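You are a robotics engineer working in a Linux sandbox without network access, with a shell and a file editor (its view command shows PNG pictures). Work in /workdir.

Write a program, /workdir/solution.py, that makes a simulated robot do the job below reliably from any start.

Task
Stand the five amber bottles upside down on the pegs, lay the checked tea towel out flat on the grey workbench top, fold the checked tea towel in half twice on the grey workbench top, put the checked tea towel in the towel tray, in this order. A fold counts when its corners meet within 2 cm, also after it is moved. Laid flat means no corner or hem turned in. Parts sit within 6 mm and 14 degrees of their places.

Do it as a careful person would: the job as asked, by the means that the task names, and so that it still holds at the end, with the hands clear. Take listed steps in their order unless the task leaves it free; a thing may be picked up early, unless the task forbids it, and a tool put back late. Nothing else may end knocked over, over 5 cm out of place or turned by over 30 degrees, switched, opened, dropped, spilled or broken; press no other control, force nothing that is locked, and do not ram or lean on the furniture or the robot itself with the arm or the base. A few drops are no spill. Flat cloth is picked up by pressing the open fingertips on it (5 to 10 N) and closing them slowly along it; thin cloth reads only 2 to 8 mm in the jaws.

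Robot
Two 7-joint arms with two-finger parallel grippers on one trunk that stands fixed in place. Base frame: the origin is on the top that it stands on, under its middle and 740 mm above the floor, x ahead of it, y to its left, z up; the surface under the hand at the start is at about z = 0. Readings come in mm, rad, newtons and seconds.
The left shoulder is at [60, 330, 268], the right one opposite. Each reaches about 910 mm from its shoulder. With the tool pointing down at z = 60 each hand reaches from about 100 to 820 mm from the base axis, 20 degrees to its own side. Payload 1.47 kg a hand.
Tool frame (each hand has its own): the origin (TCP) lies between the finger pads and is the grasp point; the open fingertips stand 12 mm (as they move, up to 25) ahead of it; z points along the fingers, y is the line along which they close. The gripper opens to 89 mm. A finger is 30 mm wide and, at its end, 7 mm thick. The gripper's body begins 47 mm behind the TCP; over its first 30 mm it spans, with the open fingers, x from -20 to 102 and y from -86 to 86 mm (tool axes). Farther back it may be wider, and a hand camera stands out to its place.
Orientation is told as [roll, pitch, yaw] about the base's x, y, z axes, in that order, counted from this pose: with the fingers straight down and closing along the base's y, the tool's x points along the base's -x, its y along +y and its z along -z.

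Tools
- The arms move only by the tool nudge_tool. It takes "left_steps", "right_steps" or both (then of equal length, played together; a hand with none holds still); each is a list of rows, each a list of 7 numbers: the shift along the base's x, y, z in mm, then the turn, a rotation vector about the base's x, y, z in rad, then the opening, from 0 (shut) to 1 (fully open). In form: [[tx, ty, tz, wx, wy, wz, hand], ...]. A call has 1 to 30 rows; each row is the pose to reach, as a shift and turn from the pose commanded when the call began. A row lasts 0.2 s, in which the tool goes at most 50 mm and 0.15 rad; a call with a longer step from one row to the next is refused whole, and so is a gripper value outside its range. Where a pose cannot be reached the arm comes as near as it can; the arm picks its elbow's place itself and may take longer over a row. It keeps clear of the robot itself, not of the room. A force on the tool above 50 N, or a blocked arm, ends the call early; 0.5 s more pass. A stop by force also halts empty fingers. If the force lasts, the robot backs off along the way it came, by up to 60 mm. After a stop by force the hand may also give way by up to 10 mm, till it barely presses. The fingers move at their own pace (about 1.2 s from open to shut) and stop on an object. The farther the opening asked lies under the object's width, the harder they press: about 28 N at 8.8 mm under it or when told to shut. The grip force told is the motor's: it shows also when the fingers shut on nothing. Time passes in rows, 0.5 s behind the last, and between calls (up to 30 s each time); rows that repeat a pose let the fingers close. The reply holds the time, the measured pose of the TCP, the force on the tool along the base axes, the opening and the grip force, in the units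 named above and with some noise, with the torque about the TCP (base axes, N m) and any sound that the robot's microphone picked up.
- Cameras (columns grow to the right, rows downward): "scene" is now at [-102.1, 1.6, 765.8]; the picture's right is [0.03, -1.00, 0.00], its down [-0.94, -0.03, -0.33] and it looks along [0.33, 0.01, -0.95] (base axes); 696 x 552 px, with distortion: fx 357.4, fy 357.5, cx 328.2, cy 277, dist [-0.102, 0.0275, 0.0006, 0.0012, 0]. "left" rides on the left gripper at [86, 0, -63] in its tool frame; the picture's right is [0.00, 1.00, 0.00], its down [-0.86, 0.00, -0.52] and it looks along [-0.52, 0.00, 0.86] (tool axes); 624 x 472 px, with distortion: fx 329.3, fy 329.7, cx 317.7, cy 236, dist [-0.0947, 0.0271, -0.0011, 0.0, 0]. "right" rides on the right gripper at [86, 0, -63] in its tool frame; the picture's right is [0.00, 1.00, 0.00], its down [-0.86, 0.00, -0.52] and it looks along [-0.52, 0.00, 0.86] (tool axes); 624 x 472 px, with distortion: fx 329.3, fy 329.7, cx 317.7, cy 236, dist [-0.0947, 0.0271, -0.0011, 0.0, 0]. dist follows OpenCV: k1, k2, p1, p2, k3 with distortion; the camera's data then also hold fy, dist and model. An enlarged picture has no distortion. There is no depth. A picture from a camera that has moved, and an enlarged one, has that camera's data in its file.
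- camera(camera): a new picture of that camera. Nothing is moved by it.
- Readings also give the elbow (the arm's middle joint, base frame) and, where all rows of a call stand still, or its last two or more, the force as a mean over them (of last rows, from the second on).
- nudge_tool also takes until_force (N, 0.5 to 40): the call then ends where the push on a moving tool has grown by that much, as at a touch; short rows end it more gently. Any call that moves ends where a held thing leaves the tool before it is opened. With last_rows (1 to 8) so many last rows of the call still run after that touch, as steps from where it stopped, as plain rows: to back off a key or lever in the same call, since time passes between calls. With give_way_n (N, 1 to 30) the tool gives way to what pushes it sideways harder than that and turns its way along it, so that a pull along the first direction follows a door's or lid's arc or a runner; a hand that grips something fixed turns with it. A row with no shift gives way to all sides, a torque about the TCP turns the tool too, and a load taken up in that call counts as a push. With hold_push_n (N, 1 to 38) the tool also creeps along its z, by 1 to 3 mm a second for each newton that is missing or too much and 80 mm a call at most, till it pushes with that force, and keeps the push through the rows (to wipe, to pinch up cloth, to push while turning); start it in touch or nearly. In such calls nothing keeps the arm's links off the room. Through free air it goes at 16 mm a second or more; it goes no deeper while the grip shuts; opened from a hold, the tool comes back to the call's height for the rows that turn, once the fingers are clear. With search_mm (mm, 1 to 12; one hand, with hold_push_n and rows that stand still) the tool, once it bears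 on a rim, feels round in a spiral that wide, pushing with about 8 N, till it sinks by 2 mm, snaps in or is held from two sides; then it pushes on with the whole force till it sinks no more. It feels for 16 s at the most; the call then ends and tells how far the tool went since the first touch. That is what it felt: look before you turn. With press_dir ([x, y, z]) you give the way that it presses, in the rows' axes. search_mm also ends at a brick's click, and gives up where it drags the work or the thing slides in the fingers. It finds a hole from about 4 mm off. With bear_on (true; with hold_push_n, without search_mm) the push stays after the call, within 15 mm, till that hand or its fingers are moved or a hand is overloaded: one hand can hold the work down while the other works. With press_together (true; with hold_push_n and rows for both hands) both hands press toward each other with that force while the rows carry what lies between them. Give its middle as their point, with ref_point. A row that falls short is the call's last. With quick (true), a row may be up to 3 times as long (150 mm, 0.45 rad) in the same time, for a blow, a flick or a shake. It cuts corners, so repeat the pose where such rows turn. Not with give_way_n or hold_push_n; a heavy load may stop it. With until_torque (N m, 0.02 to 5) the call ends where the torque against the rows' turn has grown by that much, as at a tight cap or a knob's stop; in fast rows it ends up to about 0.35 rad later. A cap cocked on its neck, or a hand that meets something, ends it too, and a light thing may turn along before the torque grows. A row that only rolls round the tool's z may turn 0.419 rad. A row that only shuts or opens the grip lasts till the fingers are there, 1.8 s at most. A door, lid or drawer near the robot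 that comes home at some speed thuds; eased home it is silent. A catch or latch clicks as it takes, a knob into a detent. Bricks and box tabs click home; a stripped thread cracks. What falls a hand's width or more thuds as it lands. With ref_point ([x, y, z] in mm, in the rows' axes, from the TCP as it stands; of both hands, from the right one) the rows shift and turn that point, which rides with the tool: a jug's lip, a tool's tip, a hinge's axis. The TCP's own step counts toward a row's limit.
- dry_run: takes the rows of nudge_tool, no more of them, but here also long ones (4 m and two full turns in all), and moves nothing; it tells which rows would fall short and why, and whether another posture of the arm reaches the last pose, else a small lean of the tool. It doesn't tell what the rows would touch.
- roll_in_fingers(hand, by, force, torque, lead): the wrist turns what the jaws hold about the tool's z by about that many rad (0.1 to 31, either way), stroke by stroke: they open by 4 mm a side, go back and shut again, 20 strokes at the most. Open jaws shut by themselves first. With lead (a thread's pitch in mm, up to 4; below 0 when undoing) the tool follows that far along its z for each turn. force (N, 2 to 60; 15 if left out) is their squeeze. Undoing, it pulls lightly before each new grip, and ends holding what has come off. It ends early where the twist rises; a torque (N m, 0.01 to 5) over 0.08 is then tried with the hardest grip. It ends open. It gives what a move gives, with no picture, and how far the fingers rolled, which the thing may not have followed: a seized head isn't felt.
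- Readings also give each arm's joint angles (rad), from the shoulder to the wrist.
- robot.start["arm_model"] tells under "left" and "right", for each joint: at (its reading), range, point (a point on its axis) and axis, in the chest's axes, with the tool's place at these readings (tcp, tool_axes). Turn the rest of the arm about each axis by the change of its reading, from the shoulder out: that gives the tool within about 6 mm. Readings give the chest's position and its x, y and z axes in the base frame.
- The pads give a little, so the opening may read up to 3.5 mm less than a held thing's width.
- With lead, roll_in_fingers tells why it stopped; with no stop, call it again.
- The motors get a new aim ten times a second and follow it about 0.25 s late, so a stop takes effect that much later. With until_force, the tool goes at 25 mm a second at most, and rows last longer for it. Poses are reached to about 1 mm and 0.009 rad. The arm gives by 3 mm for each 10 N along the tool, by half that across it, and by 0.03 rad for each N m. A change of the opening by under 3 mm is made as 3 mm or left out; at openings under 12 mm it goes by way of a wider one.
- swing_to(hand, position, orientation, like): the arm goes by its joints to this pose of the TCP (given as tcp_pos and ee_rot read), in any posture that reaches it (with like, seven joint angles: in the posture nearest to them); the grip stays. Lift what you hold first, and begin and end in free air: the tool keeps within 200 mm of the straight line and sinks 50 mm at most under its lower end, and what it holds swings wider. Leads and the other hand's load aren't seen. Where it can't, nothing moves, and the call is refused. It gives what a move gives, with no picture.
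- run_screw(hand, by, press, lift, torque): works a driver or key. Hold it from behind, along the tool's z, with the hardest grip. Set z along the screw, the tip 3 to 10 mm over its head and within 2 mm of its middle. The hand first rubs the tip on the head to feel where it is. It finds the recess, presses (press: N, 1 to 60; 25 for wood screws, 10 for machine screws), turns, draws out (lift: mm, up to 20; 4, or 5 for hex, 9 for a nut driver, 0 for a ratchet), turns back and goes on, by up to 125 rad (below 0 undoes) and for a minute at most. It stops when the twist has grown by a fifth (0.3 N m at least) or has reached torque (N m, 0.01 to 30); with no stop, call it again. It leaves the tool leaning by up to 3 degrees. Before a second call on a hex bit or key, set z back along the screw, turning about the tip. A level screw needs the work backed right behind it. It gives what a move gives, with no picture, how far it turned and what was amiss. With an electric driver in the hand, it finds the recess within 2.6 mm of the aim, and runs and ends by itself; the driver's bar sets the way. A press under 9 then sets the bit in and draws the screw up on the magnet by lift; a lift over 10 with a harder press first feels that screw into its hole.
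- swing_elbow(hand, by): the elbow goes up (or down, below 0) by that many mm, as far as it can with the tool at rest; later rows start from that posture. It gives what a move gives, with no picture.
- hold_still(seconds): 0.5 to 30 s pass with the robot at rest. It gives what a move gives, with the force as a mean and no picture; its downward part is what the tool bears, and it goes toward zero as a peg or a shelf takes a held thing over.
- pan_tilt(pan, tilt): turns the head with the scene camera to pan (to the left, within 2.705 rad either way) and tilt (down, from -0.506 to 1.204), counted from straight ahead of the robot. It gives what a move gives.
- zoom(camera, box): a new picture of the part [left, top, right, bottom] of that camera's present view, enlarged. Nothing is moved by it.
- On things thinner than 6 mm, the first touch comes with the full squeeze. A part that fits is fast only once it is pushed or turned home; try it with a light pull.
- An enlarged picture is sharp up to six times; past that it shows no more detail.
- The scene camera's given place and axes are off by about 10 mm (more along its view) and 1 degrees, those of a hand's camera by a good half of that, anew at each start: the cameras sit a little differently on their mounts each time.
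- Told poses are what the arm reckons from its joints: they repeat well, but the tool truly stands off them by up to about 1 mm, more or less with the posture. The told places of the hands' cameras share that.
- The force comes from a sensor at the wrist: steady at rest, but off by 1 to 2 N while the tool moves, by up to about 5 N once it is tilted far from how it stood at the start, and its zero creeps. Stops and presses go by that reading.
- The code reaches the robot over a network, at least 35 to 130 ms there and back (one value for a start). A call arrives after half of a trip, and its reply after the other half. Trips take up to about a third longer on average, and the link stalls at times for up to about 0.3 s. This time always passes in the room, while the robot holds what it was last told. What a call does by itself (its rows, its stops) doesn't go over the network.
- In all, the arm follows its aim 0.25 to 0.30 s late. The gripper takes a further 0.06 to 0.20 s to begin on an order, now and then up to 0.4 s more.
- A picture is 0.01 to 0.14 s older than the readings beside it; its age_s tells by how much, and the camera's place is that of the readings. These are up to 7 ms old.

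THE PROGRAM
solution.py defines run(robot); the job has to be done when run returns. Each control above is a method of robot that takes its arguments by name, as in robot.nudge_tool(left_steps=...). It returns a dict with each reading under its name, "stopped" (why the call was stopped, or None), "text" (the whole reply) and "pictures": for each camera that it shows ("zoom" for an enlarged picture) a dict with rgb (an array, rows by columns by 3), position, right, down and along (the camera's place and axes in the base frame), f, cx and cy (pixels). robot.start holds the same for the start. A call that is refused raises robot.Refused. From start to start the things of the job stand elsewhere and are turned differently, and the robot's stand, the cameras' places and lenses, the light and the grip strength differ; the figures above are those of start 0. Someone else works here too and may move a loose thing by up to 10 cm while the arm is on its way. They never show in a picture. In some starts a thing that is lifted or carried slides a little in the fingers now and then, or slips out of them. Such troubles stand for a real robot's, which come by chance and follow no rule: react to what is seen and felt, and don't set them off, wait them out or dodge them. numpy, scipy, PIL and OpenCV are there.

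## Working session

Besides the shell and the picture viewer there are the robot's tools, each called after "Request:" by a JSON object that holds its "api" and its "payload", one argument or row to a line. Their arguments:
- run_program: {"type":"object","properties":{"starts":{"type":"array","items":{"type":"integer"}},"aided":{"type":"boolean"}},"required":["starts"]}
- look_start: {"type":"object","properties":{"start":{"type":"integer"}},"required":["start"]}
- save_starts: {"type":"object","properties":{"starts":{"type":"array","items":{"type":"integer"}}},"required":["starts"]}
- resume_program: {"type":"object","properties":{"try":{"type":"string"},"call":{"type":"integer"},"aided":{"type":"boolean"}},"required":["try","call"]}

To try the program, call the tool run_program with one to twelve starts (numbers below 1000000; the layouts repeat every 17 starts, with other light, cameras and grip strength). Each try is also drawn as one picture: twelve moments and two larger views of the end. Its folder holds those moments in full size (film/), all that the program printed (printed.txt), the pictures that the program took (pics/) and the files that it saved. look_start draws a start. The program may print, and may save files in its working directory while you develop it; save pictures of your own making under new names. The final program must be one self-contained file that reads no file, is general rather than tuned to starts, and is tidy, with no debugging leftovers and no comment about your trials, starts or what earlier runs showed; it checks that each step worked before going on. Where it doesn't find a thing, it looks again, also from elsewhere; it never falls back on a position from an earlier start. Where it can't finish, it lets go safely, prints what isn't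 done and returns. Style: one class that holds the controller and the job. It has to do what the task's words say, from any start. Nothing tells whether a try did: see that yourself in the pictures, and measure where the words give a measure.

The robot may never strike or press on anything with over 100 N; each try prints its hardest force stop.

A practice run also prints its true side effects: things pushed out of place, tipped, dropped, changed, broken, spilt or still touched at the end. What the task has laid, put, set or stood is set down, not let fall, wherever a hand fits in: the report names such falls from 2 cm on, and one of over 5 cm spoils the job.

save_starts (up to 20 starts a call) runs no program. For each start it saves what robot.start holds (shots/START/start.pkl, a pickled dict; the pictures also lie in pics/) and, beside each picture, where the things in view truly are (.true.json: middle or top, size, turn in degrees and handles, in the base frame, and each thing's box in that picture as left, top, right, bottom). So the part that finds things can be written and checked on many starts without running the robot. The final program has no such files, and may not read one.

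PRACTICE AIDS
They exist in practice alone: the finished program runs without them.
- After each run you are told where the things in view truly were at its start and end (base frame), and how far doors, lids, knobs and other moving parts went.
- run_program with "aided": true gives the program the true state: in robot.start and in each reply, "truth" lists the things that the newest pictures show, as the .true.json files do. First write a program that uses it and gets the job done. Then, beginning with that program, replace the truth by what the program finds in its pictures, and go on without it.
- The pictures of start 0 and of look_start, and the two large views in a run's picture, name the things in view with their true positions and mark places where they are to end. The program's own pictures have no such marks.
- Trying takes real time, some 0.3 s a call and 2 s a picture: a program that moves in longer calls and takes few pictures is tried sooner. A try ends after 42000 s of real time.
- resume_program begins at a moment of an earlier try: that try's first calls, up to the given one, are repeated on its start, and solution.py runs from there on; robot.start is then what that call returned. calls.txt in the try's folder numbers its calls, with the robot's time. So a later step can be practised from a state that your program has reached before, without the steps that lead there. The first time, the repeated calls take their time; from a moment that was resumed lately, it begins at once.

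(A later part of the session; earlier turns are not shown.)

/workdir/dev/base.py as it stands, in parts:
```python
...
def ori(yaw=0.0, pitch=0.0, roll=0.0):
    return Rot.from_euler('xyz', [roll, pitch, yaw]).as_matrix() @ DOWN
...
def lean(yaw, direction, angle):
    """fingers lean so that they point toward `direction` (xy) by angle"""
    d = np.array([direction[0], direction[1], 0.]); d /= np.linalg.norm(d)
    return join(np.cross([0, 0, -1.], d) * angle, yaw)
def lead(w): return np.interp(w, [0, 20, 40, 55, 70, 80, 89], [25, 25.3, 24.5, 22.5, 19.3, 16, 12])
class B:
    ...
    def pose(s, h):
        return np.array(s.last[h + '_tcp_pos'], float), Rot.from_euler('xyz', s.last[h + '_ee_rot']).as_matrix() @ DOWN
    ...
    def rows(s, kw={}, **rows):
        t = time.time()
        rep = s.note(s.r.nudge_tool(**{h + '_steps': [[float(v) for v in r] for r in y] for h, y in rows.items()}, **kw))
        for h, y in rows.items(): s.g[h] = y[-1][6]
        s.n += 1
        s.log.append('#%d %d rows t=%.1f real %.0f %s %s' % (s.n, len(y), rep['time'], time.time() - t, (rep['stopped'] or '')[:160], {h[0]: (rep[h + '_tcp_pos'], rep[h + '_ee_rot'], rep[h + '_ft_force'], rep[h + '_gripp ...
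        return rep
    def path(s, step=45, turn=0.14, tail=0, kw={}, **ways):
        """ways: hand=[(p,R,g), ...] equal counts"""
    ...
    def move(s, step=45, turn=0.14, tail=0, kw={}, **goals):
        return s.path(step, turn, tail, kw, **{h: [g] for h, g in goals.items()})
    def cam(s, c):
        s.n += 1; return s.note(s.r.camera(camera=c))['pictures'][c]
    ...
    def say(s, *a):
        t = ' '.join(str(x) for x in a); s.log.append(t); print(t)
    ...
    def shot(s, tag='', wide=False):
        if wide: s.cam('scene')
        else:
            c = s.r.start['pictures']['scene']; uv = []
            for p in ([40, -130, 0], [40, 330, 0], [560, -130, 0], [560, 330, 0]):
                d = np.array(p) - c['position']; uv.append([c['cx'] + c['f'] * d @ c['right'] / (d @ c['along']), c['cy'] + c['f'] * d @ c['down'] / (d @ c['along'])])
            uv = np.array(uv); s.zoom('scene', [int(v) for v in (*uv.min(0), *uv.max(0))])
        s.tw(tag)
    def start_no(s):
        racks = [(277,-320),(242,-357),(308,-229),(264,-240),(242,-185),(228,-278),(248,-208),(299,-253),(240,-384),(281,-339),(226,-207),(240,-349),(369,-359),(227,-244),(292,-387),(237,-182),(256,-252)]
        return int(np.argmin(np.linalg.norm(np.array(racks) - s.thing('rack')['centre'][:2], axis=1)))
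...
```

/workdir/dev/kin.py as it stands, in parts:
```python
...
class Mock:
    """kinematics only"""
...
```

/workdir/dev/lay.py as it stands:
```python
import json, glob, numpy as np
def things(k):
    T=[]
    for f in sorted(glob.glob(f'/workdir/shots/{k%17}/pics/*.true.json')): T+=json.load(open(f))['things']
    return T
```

```bash
cd /workdir; cat > dev/cl.py <<'E'
def unit(v): v = np.array(v, float); return v / np.linalg.norm(v)
def ang(v): return np.arctan2(v[1], v[0])
def vec(a): return np.array([np.cos(a), np.sin(a)])
SG = {'left': 1, 'right': -1}; HH = ('left', 'right')
YC = [15, -65, 74, 60, 92, 55, 60, 63, -47, 55, 28, -31, 55, 70, -37, 125, 52]
def other(h): return 'left' if h == 'right' else 'right'
def hold(h, th, point=None, by=0):
    y = th - SG[h] * np.pi / 2
    return ori(y) if not by else lean(y, point, by)
def stretch(b, most, relax=5):
    d = unit(b.pose('left')[0] - b.pose('right')[0]); s0 = np.linalg.norm(b.pose('left')[0] - b.pose('right')[0])
    n = max(1, min(30, int(np.ceil((most - s0) / 2 / 6))))
    b.rows(kw=dict(until_force=3), left=[[*(d * 6 * (i + 1)), 0, 0, 0, 0] for i in range(n)], right=[[*(-d * 6 * (i + 1)), 0, 0, 0, 0] for i in range(n)])
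    s = np.linalg.norm(b.pose('left')[0] - b.pose('right')[0]); b.say('span', round(s))
    return s - relax
def pinch(b, f=7, high=130, **hands):
    """h=(xy, R, w, shift)"""
    b.path(tail=1, **{h: [([*xy, high], R, w / 88.8), ([*xy, lead(w) + 4], None, None)] for h, (xy, R, w, sh) in hands.items()})
    n = 3
    b.rows(kw=dict(hold_push_n=f), **{h: [[0, 0, 0, 0, 0, 0, w / 88.8]] * 3 + [[*(np.array(sh) * (i + 1) / n), 0, 0, 0, 0, w / 88.8 * (1 - (i + 1) / n)] for i in range(n)] for h, (xy, R, w, sh) in hands.items()})
def tip_pinch(b, h, c, th, w=54, out=2):
    p = c[:2] + vec(th) * (w / 2 - out)
    b.move(**{h: ([*p, 220], hold(h, th), w / 88.8)})
    pinch(b, **{h: (p, hold(h, th), w, [0, 0])})
def up(b, h, dz, g=None): return (b.pose(h)[0] + [0, 0, dz], None, g)
def to_short_side(b, yc):
    c = b.corners(); dy = c[0][1] + 32
    b.move(left=([420, 330, 300], hold('left', -1.0), 1), right=([330, -100 + dy, 280], hold('right', 1.1), .8))
    pinch(b, right=([296, -5 + dy], hold('right', 1.1), 70, [0, 0]))
    b.path(right=[([296, 20 + dy, 200], None, 0), ([300, yc + 40, 560], hold('right', 0.8, [0.46, 0.89], 0.8), 0)], tail=4)
    b.path(step=30, right=[([320, yc + 25, 510], None, 0), ([560, yc - 130, 290], hold('right', 1.6, [0.9, 0.4], 0.2), 0)])
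    b.shot('tip'); c = b.corners()
    tip_pinch(b, 'left', c[2], ang(b.pose('right')[0][:2] - c[2][:2]))
    b.path(step=40, left=[up(b, 'left', 100), ([420, yc + 200, 400], hold('left', -np.pi / 2), 0)], right=[up(b, 'right', 50), ([420, yc - 200, 400], hold('right', np.pi / 2), 0)])
    s = stretch(b, 560, 12)
    b.shot('diag', True); c = b.corners()
    j = 1 if c[1][0] < c[3][0] else 3
    mid = (b.pose('left')[0][1] + b.pose('right')[0][1]) / 2; m = yc - (c[j][1] - mid) * 0.7
    drop = 400 - min(c[1][2], c[3][2])
    b.path(step=30, **{h: [([290, m + SG[h] * s / 2, drop + 20], None, 0), ([340, m + SG[h] * s / 2, drop - 10], None, 0), ([540, m + SG[h] * s / 2, 90], None, 0)] for h in HH})
    keep = 'right' if j == 3 else 'left'; free = other(keep)
    b.shot('laid keep ' + keep)
    b.path(**{free: [up(b, free, 0, .6)] * 1 + [up(b, free, 0, .6)] * 3 + [up(b, free, 190, .6)]})
    b.shot('freed'); c = b.corners()
    tip_pinch(b, free, c[j], ang(b.pose(keep)[0][:2] - c[j][:2]) + SG[free] * np.pi / 4)
    Rs = {h: hold(h, -SG[h] * 1.1, [1, 0], 0.3) for h in HH}
    b.path(step=35, **{h: [up(b, h, 140), ([540, yc + SG[h] * 108, 440], Rs[h], 0)] for h in HH})
    s = stretch(b, 300, 8)
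    b.shot('short', True)
    return s
def lay_in(b, yc, s, x, ztip, tilt):
    Rs = {h: hold(h, -SG[h] * np.pi / 4 * 1.2, [-1, 0], tilt) for h in HH}
    b.path(step=30, **{h: [([570, yc + SG[h] * s / 2, 330], hold(h, -SG[h] * 1.0), 0), ([400, yc + SG[h] * s / 2, 160], None, 0), ([x + 50, yc + SG[h] * s / 2, 90], Rs[h], 0), ([x, yc + SG[h] * s / 2, 25 + ztip], None, 0)] for h in HH})
def let_go(b, mode, outw, w=56):
    g = w / 88.8
    if mode == 'press':
        b.rows(kw=dict(hold_push_n=3), **{h: [[0, 0, 0, 0, 0, 0, 0]] * 2 + [[*(outw[h] * 24 * (i + 1) / 3), 0, 0, 0, 0, g * (i + 1) / 3] for i in range(3)] + [[*(outw[h] * 24), 0, 0, 0, 0, g]] * 2 for h in outw})
        b.path(**{h: [up(b, h, 120, g)] for h in outw})
    else:
        k = {'air': 0, 'sweep': 45}[mode]
        b.rows(**{h: [[0, 0, 0, 0, 0, 0, g]] + [[*(outw[h] * k * (i + 1) / 3), 0, 0, 0, 0, g] for i in range(3)] + [[*(outw[h] * k), z, 0, 0, 0, g] for z in (20, 60, 110)] for h in outw})
def park(b, yc):
    b.path(**{h: [([330, yc + SG[h] * 130, 260], hold(h, -SG[h] * np.pi / 2), None), ([470, yc + SG[h] * 270, 300], None, None)] for h in HH})
E
cat > dev/e8.py <<'E'
def job(b):
    k = b.start_no(); yc = YC[k]
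    i = [13, 9, 5, 3, 2, 7, 12, 0, 15, 16, 10, 4].index(k)
    mode, ztip, tilt = [('air', 12, .3), ('air', 28, .3), ('sweep', 7, .3), ('press', 5, 0)][i % 4]
    if mode == 'press' and yc > 65: mode, ztip, tilt = 'air', 20, .4
    if yc > 100: tilt = .45
    V = 1 + i % 6; b.say('release', mode, ztip, 'V', V)
    s = to_short_side(b, yc)
    lay_in(b, yc, s, 148, ztip, tilt)
    for h in HH: b.cam(h)
    b.tw('held')
    let_go(b, mode, {h: -vec(-SG[h] * np.pi / 4) for h in HH})
    park(b, yc); b.shot('flat'); c = b.corners()
    far = sorted(np.argsort(-c[:, 0])[:2], key=lambda j: -c[j][1]); near = sorted(np.argsort(c[:, 0])[:2], key=lambda j: -c[j][1])
    if np.linalg.norm(c[far[0]] - c[far[1]]) < 240 or c[far][:, 0].min() < 440: return
    ey = unit(c[far[0]][:2] - c[far[1]][:2]); ex = np.array([ey[1], -ey[0]]); a0 = ang(ex); W = np.linalg.norm(c[far[0]] - c[far[1]])
    w = 52; P = {}; TH = {}
    for h, j in zip(HH, far):
        if V == 3: th = a0 - SG[h] * np.pi / 2; p = c[j][:2] - ex * 12 + vec(th) * (w / 2 - 2); a, bb = 12, 50
        elif V == 4: th = a0 - SG[h] * np.pi; p = c[j][:2] - SG[h] * ey * 12 + vec(th) * (w / 2 - 2); a, bb = 50, 12
        else: th = a0 - SG[h] * np.pi * .75; p = c[j][:2] + vec(th) * (w / 2 - 2); a, bb = 35, 35
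        P[h] = (p, hold(h, th), w, ey * (vec(th) @ ey) * w / 2); TH[h] = th
    if V == 4:
        for h in HH: P[h] = (P[h][0], ori(SG[h] * -np.pi / 2 + a0), w, P[h][3])
    pinch(b, high=200, **P)
    for h in HH: b.cam(h)
    b.tw('far pinched'); s = W - 2 * bb + 4
    if V <= 4:
        b.path(step=25, **{h: [([540, yc + SG[h] * s / 2, 55], None, 0), ([600, yc + SG[h] * s / 2, 60], None, 0)] for h in HH})
        b.shot('dragged'); c = b.corners(); xn = c[near][:, 0].mean(); ym = c[near][:, 1].mean()
        R1 = {h: hold(h, -SG[h] * np.pi / 4) if V == 2 else hold(h, TH[h], [1, 0], .2) if V == 3 else None for h in HH}
        zt = 6 if V == 4 else 20
        b.path(step=25, **{h: [([xn + 290, ym + SG[h] * s / 2, 140], None, 0), ([xn + 150, ym + SG[h] * s / 2, 140], R1[h], 0), ([xn + a + 15, ym + SG[h] * s / 2, 70], None, 0), ([xn + a, ym + SG[h] * s / 2, 25 + zt], None, 0)] for h in HH})
        for h in HH: b.cam(h)
        b.tw('over')
        let_go(b, 'sweep' if V == 4 else 'air', {h: np.array([-1., 0]) for h in HH})
    else:
        b.path(step=30, tail=3, **{h: [([500, yc + SG[h] * s / 2, 250], None, 0), ([520, yc + SG[h] * s / 2, 430], hold(h, TH[h], [1, 0], .2), 0)] for h in HH})
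        b.path(step=25, **{h: [([490, yc + SG[h] * s / 2, 410], None, 0), ([270, yc + SG[h] * s / 2, 215], hold(h, TH[h]), 0)] for h in HH})
        b.shot('half'); c = b.corners(); xn = c[near][:, 0].mean(); ym = c[near][:, 1].mean()
        b.path(step=25, **{h: [([xn - a - 30, ym + SG[h] * s / 2, 70], None, 0), ([xn - a, ym + SG[h] * s / 2, 25 + (20 if V == 5 else 6)], None, 0)] for h in HH})
        for h in HH: b.cam(h)
        b.tw('over')
        let_go(b, 'air' if V == 5 else 'press', {h: -vec(TH[h]) for h in HH})
    park(b, yc); b.shot('fold1')
E
cat dev/base.py dev/cl.py dev/e8.py > solution.py
cat > /tmp/mk.py <<'E'
import sys, os; sys.path.insert(0, '/workdir/dev'); from kin import *
from lay import things
g = {}; exec(open('/workdir/solution.py').read(), g); os.chdir('/tmp')
B=g['B']; tag=['']
def tw(s,t=''): tag[0]=t
B.tw=tw
for k in map(int,sys.argv[2:]):
    yc=g['YC'][k]; j=k%2
    def corners(s):
        t=tag[0]
        if t=='': return np.array([[270,-32,1],[0,0,0],[0,0,0],[0,0,0.]])
        if t=='tip': return np.array([[0,0,0],[0,0,0],[345,yc+120,0],[0,0,0.]])
        if t=='diag': return np.array([[0,0,0],[420+20*j-10,yc+80,150],[0,0,0],[420,yc-70,170.]])
        if t=='freed': return np.array([[0,0,0],[350,yc+20,0],[0,0,0],[350,yc-20,0.]])
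        if t=='flat': return np.array([[110,yc+145,0],[520,yc+145,0],[520,yc-145,0],[110,yc-145,0.]])
        if t=='dragged': return np.array([[220,yc+145,0],[520,yc+145,0],[520,yc-145,0],[220,yc-145,0.]])
        if t=='half': return np.array([[480,yc+145,0],[520,yc+145,0],[520,yc-145,0],[480,yc-145,0.]])
    B.corners=corners; tag[0]=''
    m=Mock(k, sys.argv[1]=='v'); m.truth=m.start['truth']=things(k); print('--',k); g['run'](m)
E
python3 /tmp/mk.py q 13 9 5 3 2 7 12 0 15 16 10 4 | cut -c1-230 | grep -v '^span'
```

```text
-- 13
release air 12 V 1
13 {'ELBOW': -131} {'l': ([540, 397, 90], [183, 334, 539], [0.04, 0.25, -0.19, 2.16, 0.07, 0.73, -0.19]), 'r': ([540, -159, 90], [183, -256, 529], [0.66, 0.33, -0.33, 2.06, 0.15, 0.77, 0.23])}
23 {'LIMIT left': (22, 4), 'FAST left': 23, 'ELBOW': -120} {'l': ([148, 216, 37], [-120, 309, 504], [0.1, -0.76, 0.83, 3.13, 0.86, 1.07, 0.72]), 'r': ([148, -76, 37], [68, -320, 565], [1.16, -0.14, -0.07, 2.83, 0.44, 0.63, 1.34])}
26 {'LIMIT left': (0, 4), 'ELBOW': -189} {'l': ([148, 216, 147], [-189, 320, 431], [0.06, -1.14, 0.53, 2.96, 0.55, 1.6, 0.78]), 'r': ([148, -76, 147], [23, -411, 552], [1.1, -0.48, -0.06, 2.73, 0.27, 1.06, 1.53])}
27 {'ELBOW': -169} {'l': ([470, 340, 300], [44, 315, 565], [-0.25, -0.24, 0.2, 2.08, 0.05, 1.3, -0.07]), 'r': ([470, -200, 300], [73, -357, 564], [0.91, -0.2, -0.55, 2.01, -0.1, 1.3, 0.4])}
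38 {'ELBOW': -118} {'l': ([255, 182, 155], [-118, 355, 505], [0.25, -0.81, 0.4, 2.87, 0.33, 1.06, -0.41]), 'r': ([255, -42, 155], [60, -378, 562], [1.26, -0.32, -0.28, 2.58, -0.11, 0.88, 0.28])}
39 {'ELBOW': -117} {'l': ([470, 340, 300], [44, 311, 565], [-0.3, -0.24, 0.25, 2.08, 0.06, 1.3, -0.08]), 'r': ([470, -200, 300], [74, -359, 564], [0.94, -0.2, -0.57, 2.01, -0.11, 1.3, 0.4])}
-- 9
release air 28 V 2
13 {'ELBOW': -134} {'l': ([540, 382, 90], [182, 327, 540], [0.13, 0.25, -0.24, 2.17, 0.09, 0.73, -0.17]), 'r': ([540, -174, 90], [176, -242, 528], [0.84, 0.35, -0.55, 2.08, 0.26, 0.78, 0.13])}
23 {'LIMIT left': (23, 4)} {'l': ([148, 201, 53], [-62, 398, 531], [0.58, -0.66, 0.21, 3.13, 0.41, 0.93, 1.07]), 'r': ([148, -91, 53], [72, -361, 564], [1.37, -0.26, -0.34, 2.88, 0.28, 0.68, 1.45])}
26 {'LIMIT left': (0, 4), 'ELBOW': -130} {'l': ([148, 201, 163], [-130, 432, 473], [0.53, -0.99, 0.15, 2.93, 0.29, 1.45, 1.15]), 'r': ([148, -91, 163], [40, -449, 540], [1.28, -0.59, -0.27, 2.74, 0.13, 1.12, 1.64])}
27 {'ELBOW': -113} {'l': ([470, 325, 300], [45, 358, 564], [0.42, -0.25, -0.37, 2.08, -0.09, 1.3, 0.09]), 'r': ([470, -215, 300], [79, -387, 560], [1.2, -0.28, -0.82, 2.02, -0.21, 1.32, 0.45])}
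-- 5
release sweep 7 V 3
13 {'ELBOW': -135} {'l': ([540, 382, 90], [181, 328, 540], [0.12, 0.24, -0.24, 2.17, 0.08, 0.73, -0.17]), 'r': ([540, -174, 90], [178, -249, 529], [0.77, 0.34, -0.48, 2.08, 0.22, 0.77, 0.16])}
23 {'LIMIT left': (23, 4)} {'l': ([148, 201, 32], [-49, 360, 543], [0.46, -0.55, 0.42, 3.13, 0.59, 0.83, 0.95]), 'r': ([148, -91, 32], [73, -331, 565], [1.31, -0.16, -0.25, 2.88, 0.4, 0.61, 1.35])}
26 {'LIMIT left': (0, 4), 'FAST left': 1, 'SHORT left': (3, 6, np.float64(0.02)), 'ELBOW': -222} {'l': ([116, 233, 142], [-166, 146, 207], [-0.55, -1.9, 0.85, 2.95, 0.76, 2.29, 0.16]), 'r': ([116, -123, 142], [6, -480, 519], [1.18
27 {'ELBOW': -151} {'l': ([470, 325, 300], [102, 123, 477], [-1.55, -0.86, 1.09, 2.02, 0.74, 1.61, -0.63]), 'r': ([470, -215, 300], [74, -375, 562], [1.06, -0.25, -0.71, 2.02, -0.16, 1.31, 0.41])}
35 {'ELBOW': -225} {'l': ([232, 152, 45], [-225, 258, 315], [-0.07, -1.42, 1.52, 3.0, 1.48, 1.23, 0.07]), 'r': ([232, -42, 45], [84, -310, 564], [1.46, -0.09, -0.42, 2.78, -0.57, 0.39, 1.57])}
38 {'ELBOW': -227} {'l': ([232, 152, 155], [-223, 250, 312], [-0.13, -1.52, 0.99, 2.9, 0.98, 1.45, 0.08]), 'r': ([232, -42, 155], [73, -414, 553], [1.5, -0.45, -0.37, 2.69, -0.46, 0.85, 1.46])}
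39 {'ELBOW': -198} {'l': ([470, 325, 300], [56, 220, 544], [-1.14, -0.46, 0.95, 2.06, 0.38, 1.37, -0.32]), 'r': ([470, -215, 300], [92, -415, 551], [1.43, -0.37, -0.99, 2.02, -0.32, 1.35, 0.54])}
-- 3
release press 5 V 4
13 {'ELBOW': -136} {'l': ([540, 387, 90], [184, 314, 538], [0.31, 0.27, -0.44, 2.17, 0.17, 0.74, -0.24]), 'r': ([540, -169, 90], [193, -293, 531], [0.23, 0.31, 0.09, 2.08, -0.04, 0.76, 0.35])}
23 {'FAST left': 20, 'LIMIT left': (20, 4), 'SHORT left': (22, 7, np.float64(0.02)), 'ELBOW': -234} {'l': ([157, 194, 34], [-213, 316, 149], [0.14, -1.98, 1.61, 3.14, 1.57, 2.01, 0.76]), 'r': ([148, -86, 30], [14, -333, 562], [0.7
26 {'LIMIT left': (0, 4), 'SHORT left': (2, 3, np.float64(0.02)), 'ELBOW': -213} {'l': ([124, 205, 29], [-207, 321, 137], [0.16, -2.02, 1.62, 3.14, 1.54, 2.18, 0.76]), 'r': ([131, -103, 30], [-2, -356, 558], [0.84, -0.36, 0.58, 3.
27 {'LIMIT left': (0, 2), 'ELBOW': -209} {'l': ([124, 205, 149], [-204, 208, 207], [-0.3, -1.89, 0.87, 2.9, 0.83, 2.17, 0.47]), 'r': ([131, -103, 150], [-80, -457, 498], [0.85, -0.85, 0.43, 2.9, 0.36, 1.07, 1.6])}
28 {'ELBOW': -194} {'l': ([470, 330, 300], [75, 171, 519], [-1.38, -0.64, 1.06, 2.04, 0.55, 1.46, -0.48]), 'r': ([470, -210, 300], [64, -341, 565], [0.53, -0.18, -0.22, 2.02, -0.04, 1.3, 0.32])}
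36 {'ELBOW': -145} {'l': ([270, 195, 31], [-145, 125, 335], [-0.6, -1.35, 1.5, 2.89, 1.45, 1.38, 1.22]), 'r': ([270, -75, 31], [90, -293, 562], [0.78, -0.02, 0.1, 2.75, 0.0, 0.41, 2.45])}
39 {'ELBOW': -200} {'l': ([225, 195, 141], [-195, 187, 324], [-0.36, -1.48, 0.95, 2.9, 0.94, 1.63, 1.4]), 'r': ([225, -75, 141], [0, -389, 553], [0.86, -0.46, 0.14, 2.74, 0.08, 0.86, 2.5])}
40 {'ELBOW': -188} {'l': ([470, 330, 300], [47, 272, 559], [-0.77, -0.31, 0.67, 2.08, 0.2, 1.32, -0.17]), 'r': ([470, -210, 300], [71, -362, 564], [0.92, -0.21, -0.57, 2.02, -0.12, 1.3, 0.38])}
-- 2
release air 12 V 5
13 {'ELBOW': -127} {'l': ([540, 296, 90], [178, 308, 540], [0.27, 0.24, -0.2, 2.18, 0.07, 0.73, 0.02]), 'r': ([540, -260, 90], [175, -273, 536], [0.67, 0.28, -0.54, 2.16, 0.21, 0.75, -0.01])}
23 {'LIMIT left': (22, 4), 'FAST left': 23, 'ELBOW': -134} {'l': ([148, 220, 37], [-134, 295, 491], [0.03, -0.82, 0.9, 3.13, 0.91, 1.13, 0.66]), 'r': ([148, -72, 37], [71, -318, 565], [1.2, -0.12, -0.1, 2.82, 0.44, 0.63, 1.35])}
26 {'LIMIT left': (0, 4), 'ELBOW': -194} {'l': ([148, 220, 147], [-194, 302, 420], [0.0, -1.18, 0.57, 2.96, 0.57, 1.63, 0.73]), 'r': ([148, -72, 147], [28, -409, 553], [1.14, -0.47, -0.09, 2.72, 0.26, 1.05, 1.54])}
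27 {'ELBOW': -174} {'l': ([470, 344, 300], [45, 309, 565], [-0.35, -0.24, 0.28, 2.08, 0.07, 1.3, -0.1]), 'r': ([470, -196, 300], [75, -358, 564], [0.94, -0.2, -0.57, 2.01, -0.11, 1.3, 0.41])}
34 {'ELBOW': -133} {'l': ([270, 186, 215], [-133, 322, 494], [0.07, -0.86, 0.44, 2.71, 0.35, 1.27, -0.52]), 'r': ([270, -38, 215], [58, -393, 559], [1.28, -0.38, -0.31, 2.43, -0.13, 1.07, 0.27])}
36 {'ELBOW': -115} {'l': ([445, 186, 45], [161, 325, 548], [-0.24, 0.18, 0.58, 2.46, -0.2, 0.53, -0.28]), 'r': ([445, -38, 45], [149, -205, 523], [1.1, 0.38, -0.46, 2.18, 0.28, 0.64, -0.34])}
40 {'ELBOW': -93} {'l': ([470, 344, 300], [46, 297, 564], [-0.52, -0.26, 0.43, 2.08, 0.11, 1.3, -0.13]), 'r': ([470, -196, 300], [79, -367, 563], [1.09, -0.22, -0.7, 2.01, -0.14, 1.3, 0.44])}
-- 7
release air 28 V 6
13 {'ELBOW': -136} {'l': ([540, 390, 90], [184, 315, 538], [0.3, 0.27, -0.44, 2.16, 0.17, 0.74, -0.24]), 'r': ([540, -166, 90], [184, -263, 530], [0.6, 0.32, -0.28, 2.07, 0.13, 0.77, 0.24])}
23 {'LIMIT left': (23, 4), 'ELBOW': -88} {'l': ([148, 209, 53], [-88, 377, 522], [0.43, -0.71, 0.38, 3.14, 0.53, 0.99, 0.96]), 'r': ([148, -83, 53], [54, -341, 566], [1.08, -0.22, -0.01, 2.85, 0.41, 0.7, 1.36])}
26 {'LIMIT left': (0, 4), 'ELBOW': -155} {'l': ([148, 209, 163], [-155, 399, 462], [0.37, -1.03, 0.26, 2.94, 0.36, 1.51, 1.03]), 'r': ([148, -83, 163], [6, -419, 547], [1.03, -0.54, -0.0, 2.72, 0.28, 1.13, 1.51])}
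27 {'ELBOW': -137} {'l': ([470, 333, 300], [44, 344, 565], [0.21, -0.24, -0.2, 2.08, -0.05, 1.3, 0.03]), 'r': ([470, -207, 300], [70, -356, 564], [0.84, -0.2, -0.5, 2.02, -0.1, 1.3, 0.37])}
-- 12
release sweep 7 V 1
13 {'ELBOW': -122} {'l': ([540, 277, 90], [179, 305, 540], [0.28, 0.24, -0.17, 2.17, 0.06, 0.73, 0.07]), 'r': ([540, -279, 90], [175, -270, 536], [0.73, 0.3, -0.64, 2.17, 0.26, 0.75, -0.08])}
23 {'LIMIT left': (23, 4)} {'l': ([148, 201, 32], [-47, 363, 544], [0.48, -0.54, 0.39, 3.14, 0.57, 0.82, 0.96]), 'r': ([148, -91, 32], [72, -330, 565], [1.29, -0.16, -0.23, 2.88, 0.4, 0.61, 1.34])}
26 {'LIMIT left': (0, 4), 'FAST left': 1, 'SHORT left': (3, 6, np.float64(0.02)), 'ELBOW': -221} {'l': ([116, 233, 142], [-168, 148, 210], [-0.54, -1.89, 0.85, 2.95, 0.76, 2.28, 0.17]), 'r': ([116, -123, 142], [3, -478, 520], [1.1
27 {'ELBOW': -153} {'l': ([470, 325, 300], [100, 125, 480], [-1.54, -0.85, 1.09, 2.02, 0.73, 1.6, -0.62]), 'r': ([470, -215, 300], [73, -373, 562], [1.04, -0.24, -0.69, 2.02, -0.16, 1.31, 0.41])}
35 {'ELBOW': -145} {'l': ([255, 167, 45], [-145, 179, 422], [-0.43, -1.05, 1.39, 2.89, 1.26, 1.11, -0.94]), 'r': ([255, -57, 45], [88, -305, 563], [1.43, -0.06, -0.49, 2.73, -0.06, 0.46, 0.21])}
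38 {'ELBOW': -170} {'l': ([255, 167, 155], [-170, 199, 404], [-0.36, -1.19, 0.94, 2.78, 0.87, 1.42, -0.85]), 'r': ([255, -57, 155], [69, -401, 557], [1.39, -0.39, -0.43, 2.62, -0.21, 0.9, 0.33])}
39 {'ELBOW': -158} {'l': ([470, 325, 300], [69, 179, 524], [-1.33, -0.6, 1.05, 2.05, 0.52, 1.44, -0.44]), 'r': ([470, -215, 300], [75, -376, 562], [1.08, -0.25, -0.73, 2.02, -0.17, 1.31, 0.42])}
-- 0
release press 5 V 2
13 {'ELBOW': -129} {'l': ([540, 237, 90], [184, 313, 538], [0.1, 0.26, 0.09, 2.15, -0.04, 0.74, 0.22]), 'r': ([540, -319, 90], [178, -304, 540], [0.37, 0.25, -0.35, 2.18, 0.13, 0.73, -0.07])}
23 {'LIMIT left': (21, 4), 'LIMIT right': (23, 4), 'ELBOW': -155} {'l': ([148, 161, 30], [-155, 368, 471], [0.4, -0.88, 1.17, 3.14, 1.16, 0.88, 1.03]), 'r': ([148, -131, 30], [4, -381, 556], [0.96, -0.42, 0.31, 3.12, 0.3, 0.44, 1.
26 {'LIMIT left': (0, 4), 'LIMIT right': (0, 4), 'SHORT left': (3, 3, np.float64(0.01)), 'FAST left': 3, 'ELBOW': -229} {'l': ([134, 172, 31], [-225, 369, 190], [0.32, -1.84, 1.59, 3.14, 1.57, 1.85, 0.95]), 'r': ([131, -148, 30], 
27 {'LIMIT right': (0, 4), 'ELBOW': -228} {'l': ([134, 172, 151], [-228, 269, 222], [-0.07, -1.84, 0.88, 2.92, 0.92, 1.99, 0.73]), 'r': ([131, -148, 150], [-176, -444, 410], [0.57, -1.21, 0.63, 2.98, 0.6, 1.35, 1.29])}
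28 {'ELBOW': -220} {'l': ([470, 285, 300], [54, 191, 531], [-1.2, -0.55, 1.04, 2.05, 0.48, 1.42, -0.31]), 'r': ([470, -255, 300], [49, -326, 566], [0.08, -0.21, 0.09, 2.06, 0.02, 1.3, 0.16])}
36 {'ELBOW': -121} {'l': ([255, 127, 45], [-121, 194, 462], [-0.41, -0.88, 1.42, 2.81, 1.18, 0.97, 0.77]), 'r': ([255, -97, 45], [50, -311, 565], [0.49, -0.16, 0.42, 2.84, 0.15, 0.46, 1.55])}
39 {'ELBOW': -158} {'l': ([255, 127, 155], [-158, 223, 441], [-0.27, -1.04, 0.98, 2.71, 0.84, 1.31, 0.88]), 'r': ([255, -97, 155], [-35, -365, 548], [0.53, -0.51, 0.34, 2.71, 0.21, 0.92, 1.49])}
40 {'ELBOW': -147} {'l': ([470, 285, 300], [43, 277, 561], [-0.64, -0.29, 0.66, 2.07, 0.18, 1.31, -0.05]), 'r': ([470, -255, 300], [53, -346, 565], [0.43, -0.22, -0.23, 2.06, -0.05, 1.3, 0.22])}
-- 15
release air 12 V 3
13 {'ELBOW': -119} {'l': ([540, 452, 90], [192, 337, 535], [0.07, 0.29, -0.33, 2.12, 0.14, 0.75, -0.35]), 'r': ([540, -104, 90], [193, -247, 521], [0.62, 0.38, -0.2, 1.97, 0.1, 0.8, 0.37])}
23 {'LIMIT left': (23, 4)} {'l': ([148, 271, 37], [-56, 318, 542], [0.06, -0.56, 0.37, 3.14, 0.4, 1.02, 0.67]), 'r': ([148, -21, 37], [96, -264, 556], [1.05, 0.08, 0.04, 2.59, 0.58, 0.78, 1.24])}
26 {'LIMIT left': (0, 4), 'ELBOW': -153} {'l': ([148, 271, 147], [-153, 324, 476], [0.04, -0.97, 0.26, 2.96, 0.27, 1.59, 0.71]), 'r': ([148, -21, 147], [54, -339, 566], [1.03, -0.21, 0.02, 2.52, 0.44, 1.11, 1.42])}
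27 {'ELBOW': -144} {'l': ([470, 395, 300], [47, 335, 565], [-0.03, -0.22, -0.11, 2.06, -0.02, 1.29, -0.14]), 'r': ([470, -145, 300], [85, -330, 565], [0.78, -0.11, -0.33, 1.94, -0.04, 1.3, 0.45])}
35 {'LIMIT left': (14, 4), 'FAST left': 15, 'SHORT left': (17, 5, np.float64(0.02)), 'ELBOW': -223} {'l': ([240, 215, 46], [-223, 250, 224], [-0.1, -1.72, 1.57, 3.14, 1.57, 1.54, -0.09]), 'r': ([232, 28, 45], [89, -255, 555], [1.2
38 {'LIMIT left': (0, 4), 'ELBOW': -223} {'l': ([240, 215, 156], [-194, 179, 235], [-0.4, -1.79, 0.92, 2.97, 0.99, 1.72, -0.24]), 'r': ([232, 28, 155], [64, -334, 566], [1.29, -0.19, -0.09, 2.49, -0.29, 0.79, 1.4])}
39 {'ELBOW': -162} {'l': ([470, 395, 300], [103, 178, 520], [-1.55, -0.62, 1.08, 2.03, 0.55, 1.46, -0.63]), 'r': ([470, -145, 300], [89, -338, 564], [1.05, -0.12, -0.59, 1.94, -0.07, 1.3, 0.48])}
-- 16
release air 28 V 4
13 {'ELBOW': -134} {'l': ([540, 274, 90], [182, 330, 540], [-0.1, 0.25, 0.22, 2.17, -0.08, 0.73, 0.17]), 'r': ([540, -282, 90], [178, -303, 540], [0.33, 0.24, -0.24, 2.17, 0.08, 0.73, 0.04])}
23 {'LIMIT left': (23, 4), 'ELBOW': -87} {'l': ([148, 198, 53], [-87, 365, 524], [0.39, -0.68, 0.48, 3.11, 0.6, 0.99, 0.95]), 'r': ([148, -94, 53], [32, -340, 564], [0.81, -0.26, 0.26, 2.87, 0.5, 0.74, 1.28])}
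26 {'LIMIT left': (0, 4), 'ELBOW': -155} {'l': ([148, 198, 163], [-155, 388, 465], [0.34, -1.01, 0.33, 2.92, 0.41, 1.5, 1.02]), 'r': ([148, -94, 163], [-32, -406, 541], [0.78, -0.58, 0.21, 2.74, 0.39, 1.19, 1.39])}
27 {'ELBOW': -137} {'l': ([470, 322, 300], [44, 338, 565], [0.14, -0.24, -0.11, 2.08, -0.03, 1.3, 0.04]), 'r': ([470, -218, 300], [62, -344, 565], [0.55, -0.19, -0.26, 2.03, -0.05, 1.3, 0.31])}
38 {'LIMIT left': (3, 4), 'ELBOW': -124} {'l': ([225, 187, 141], [-124, 407, 489], [0.47, -0.9, 0.27, 2.98, 0.24, 1.06, 2.09]), 'r': ([225, -83, 141], [-3, -396, 552], [0.87, -0.48, 0.11, 2.76, 0.07, 0.86, 2.5])}
39 {'ELBOW': -116} {'l': ([470, 322, 300], [46, 373, 562], [0.63, -0.28, -0.54, 2.08, -0.15, 1.31, 0.15]), 'r': ([470, -218, 300], [70, -368, 563], [0.95, -0.23, -0.61, 2.03, -0.14, 1.3, 0.38])}
-- 10
release sweep 7 V 5
13 {'ELBOW': -129} {'l': ([540, 250, 90], [180, 302, 539], [0.27, 0.25, -0.11, 2.16, 0.04, 0.74, 0.14]), 'r': ([540, -306, 90], [178, -308, 540], [0.29, 0.24, -0.25, 2.18, 0.09, 0.73, -0.01])}
26 {'LIMIT left': (1, 4), 'FAST left': 2, 'ELBOW': -228} {'l': ([116, 206, 142], [-221, 243, 313], [-0.17, -1.54, 0.79, 2.96, 0.78, 1.97, 0.58]), 'r': ([116, -150, 142], [-84, -456, 497], [0.78, -0.87, 0.21, 2.95, 0.41, 1.27, 1.36
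27 {'ELBOW': -204} {'l': ([470, 298, 300], [48, 233, 549], [-1.01, -0.41, 0.92, 2.06, 0.33, 1.35, -0.21]), 'r': ([470, -242, 300], [57, -349, 565], [0.54, -0.21, -0.29, 2.05, -0.06, 1.3, 0.27])}
34 {'ELBOW': -147} {'l': ([270, 140, 215], [-147, 230, 457], [-0.28, -1.0, 0.8, 2.6, 0.66, 1.41, -0.68]), 'r': ([270, -84, 215], [2, -401, 551], [0.88, -0.49, -0.01, 2.54, -0.01, 1.09, 0.08])}
36 {'ELBOW': -132} {'l': ([445, 140, 45], [98, 165, 513], [-1.51, -0.51, 1.99, 2.35, 0.75, 0.72, -0.87]), 'r': ([445, -84, 45], [161, -249, 536], [0.74, 0.28, -0.17, 2.29, 0.09, 0.58, -0.28])}
40 {'ELBOW': -94} {'l': ([470, 298, 300], [50, 223, 545], [-1.07, -0.45, 0.95, 2.06, 0.37, 1.37, -0.24]), 'r': ([470, -242, 300], [58, -354, 565], [0.61, -0.22, -0.36, 2.05, -0.08, 1.3, 0.28])}
-- 4
release air 20 V 6
13 {'ELBOW': -135} {'l': ([540, 314, 90], [178, 324, 541], [0.07, 0.23, -0.04, 2.18, 0.01, 0.73, 0.02]), 'r': ([540, -242, 90], [181, -299, 538], [0.3, 0.26, -0.12, 2.15, 0.04, 0.74, 0.15])}
23 {'LIMIT left': (23, 4)} {'l': ([148, 238, 45], [-57, 368, 539], [0.39, -0.6, 0.17, 3.14, 0.35, 0.98, 0.89]), 'r': ([148, -54, 45], [72, -295, 563], [0.72, -0.06, 0.35, 2.71, 0.55, 0.76, 1.24])}
26 {'LIMIT left': (0, 4), 'ELBOW': -140} {'l': ([148, 238, 155], [-140, 395, 479], [0.34, -0.96, 0.12, 2.95, 0.25, 1.53, 0.96]), 'r': ([148, -54, 155], [3, -357, 559], [0.7, -0.38, 0.3, 2.61, 0.48, 1.17, 1.35])}
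27 {'ELBOW': -128} {'l': ([470, 362, 300], [43, 353, 564], [0.3, -0.24, -0.34, 2.07, -0.08, 1.3, -0.0]), 'r': ([470, -178, 300], [71, -329, 566], [0.44, -0.14, -0.08, 1.99, -0.01, 1.3, 0.36])}
34 {'ELBOW': -87} {'l': ([270, 204, 215], [-87, 434, 505], [0.6, -0.82, -0.05, 2.74, -0.04, 1.22, -0.2]), 'r': ([270, -20, 215], [24, -351, 563], [0.78, -0.31, 0.18, 2.39, 0.06, 1.06, 0.14])}
```

```bash
cd /workdir; cat > /tmp/t.py <<'E'
import sys; sys.path.insert(0,'/workdir/dev'); from kin import *
exec(open('/workdir/dev/base.py').read())
m=Mock(13); A=m.arm['left']
print(A.lim.round(2).tolist())
q0=np.array([0,-0.2,0,2.1,0,1.3,-3.14+.5])
print('z \\ r   lean needed / max lean')
rs=(110,150,200,250,300,350,400,450,500,550,600,650,700)
print('   ',*['%9d'%r for r in rs])
for z in (30,100,200,300,400,480,560):
    row=[]
    for r in rs:
        ok=[]
        for l in np.arange(-1.3,1.31,.1):
            q=np.array([0,-0.2,0,2.1,0,1.3,0.])
            q,ep,er=A.ik(q,np.array([60+r,330,z]),lean(np.pi,[-1,0],l)); q,ep,er=A.ik(q,np.array([60+r,330,z]),lean(np.pi,[-1,0],l))
            e=A.fk(q)[2][3]
            if ep<1 and e[0]>-70 and q[3]<3.0 and (np.minimum(q-A.lim[:,0],A.lim[:,1]-q)>.1).all() and q[3]>.7: ok.append(l)
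        row.append('%4.1f/%4.1f'%(min(ok),max(ok)) if ok else '    -    ')
    print('%3d'%z,*row)
E
python3 /tmp/t.py; grep -h "blocked" runs/*/log.txt | cut -c1-420 | head -4
```

```text
[[-3.05, 3.05], [-2.02, 2.06], [-3.05, 3.05], [-0.05, 3.16], [-3.05, 3.05], [-1.66, 3.11], [-3.05, 3.05]]
z \ r   lean needed / max lean
          110       150       200       250       300       350       400       450       500       550       600       650       700
 30  0.6/ 1.3  0.5/ 1.3  0.3/ 1.3 -0.1/ 1.3 -0.3/ 1.3 -0.8/ 1.3 -1.0/ 1.3 -1.3/ 1.1 -1.2/ 0.8 -1.3/ 0.6 -1.3/ 0.4 -1.3/ 0.2 -1.3/ 0.0
100  0.6/ 1.3  0.4/ 1.3  0.2/ 1.3  0.0/ 1.3 -0.3/ 1.3 -0.9/ 1.3 -0.8/ 1.3 -1.2/ 1.1 -1.3/ 0.8 -1.3/ 0.6 -1.3/ 0.4 -1.3/ 0.2 -1.3/ 0.0
200  0.7/ 1.3  0.6/ 1.3  0.4/ 1.3  0.2/ 1.3  0.0/ 1.3 -0.3/ 1.3 -1.3/ 1.3 -1.3/ 1.0 -1.3/ 0.7 -1.3/ 0.5 -1.3/ 0.3 -1.3/ 0.1 -1.3/-0.1
300 -0.7/ 1.3  0.6/ 1.3 -1.1/ 1.3  0.2/ 1.3  0.0/ 1.3 -0.2/ 1.3 -1.2/ 1.3 -1.3/ 0.8 -1.3/ 0.6 -1.3/ 0.3 -1.3/ 0.1 -1.3/ 0.0 -1.3/-0.2
400  0.7/ 1.3  0.5/ 1.3 -1.2/ 1.3  0.2/ 1.3  0.0/ 1.3 -0.2/ 1.3 -0.4/ 0.8 -1.3/ 0.5 -1.3/ 0.3 -1.3/ 0.1 -1.3/-0.1 -1.3/-0.2 -1.3/-0.4
480  0.5/ 1.1  0.4/ 1.1  0.2/ 1.2  0.0/ 1.2 -0.1/ 1.2 -0.3/ 0.7 -0.5/ 0.4 -0.8/ 0.2 -1.3/ 0.0 -1.3/-0.1 -1.3/-0.3 -1.3/-0.4 -1.3/-0.6
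560  0.2/ 0.8  0.1/ 0.8  0.0/ 0.9 -0.2/ 0.8 -0.3/ 0.4 -0.5/ 0.2 -0.7/ 0.0 -0.9/-0.1 -1.3/-0.2 -1.3/-0.4 -1.3/-0.5 -1.3/-0.6 -1.3/-0.8
#5 12 rows t=17.2 real 21 stopped in row 5 (left hand): the arm was blocked (upper arm on something outsid {'l': ([268.0, 321.6, 281.5], [0.001, 0.038, 1.304], [-0.3, -18.0, -0.4], 4.0), 'r': ([268.4, -74.1, 289.4], [0.071, 0.017, -0.476], [0.4, 17.8, 0.0], 4.0)}
#5 12 rows t=17.8 real 19 stopped in row 5 (left hand): the arm was blocked (upper arm on something outsid {'l': ([267.3, 325.4, 281.7], [0.001, 0.021, 1.304], [-0.4, -9.2, -0.2], 4.5), 'r': ([267.5, -78.7, 285.0], [0.028, 0.007, -0.477], [0.2, 9.1, 0.5], 3.2)}
#5 12 rows t=16.1 real 28 stopped in row 5 (left hand): the arm was blocked (upper arm on something outsid {'l': ([267.9, 324.1, 282.0], [-0.002, 0.033, 1.302], [-0.2, -13.9, -0.7], 5.9), 'r': ([268.4, -77.6, 286.8], [0.047, 0.016, -0.475], [-0.4, 14.9, -0.3], 5.6)}/workdir/dev/kin.py:29: RuntimeWarning: divide by zero encountered in scalar divide
  q = np.clip(q + d * min(1, 0.1 / np.abs(d).max()), s.lim[:, 0], s.lim[:, 1])
```

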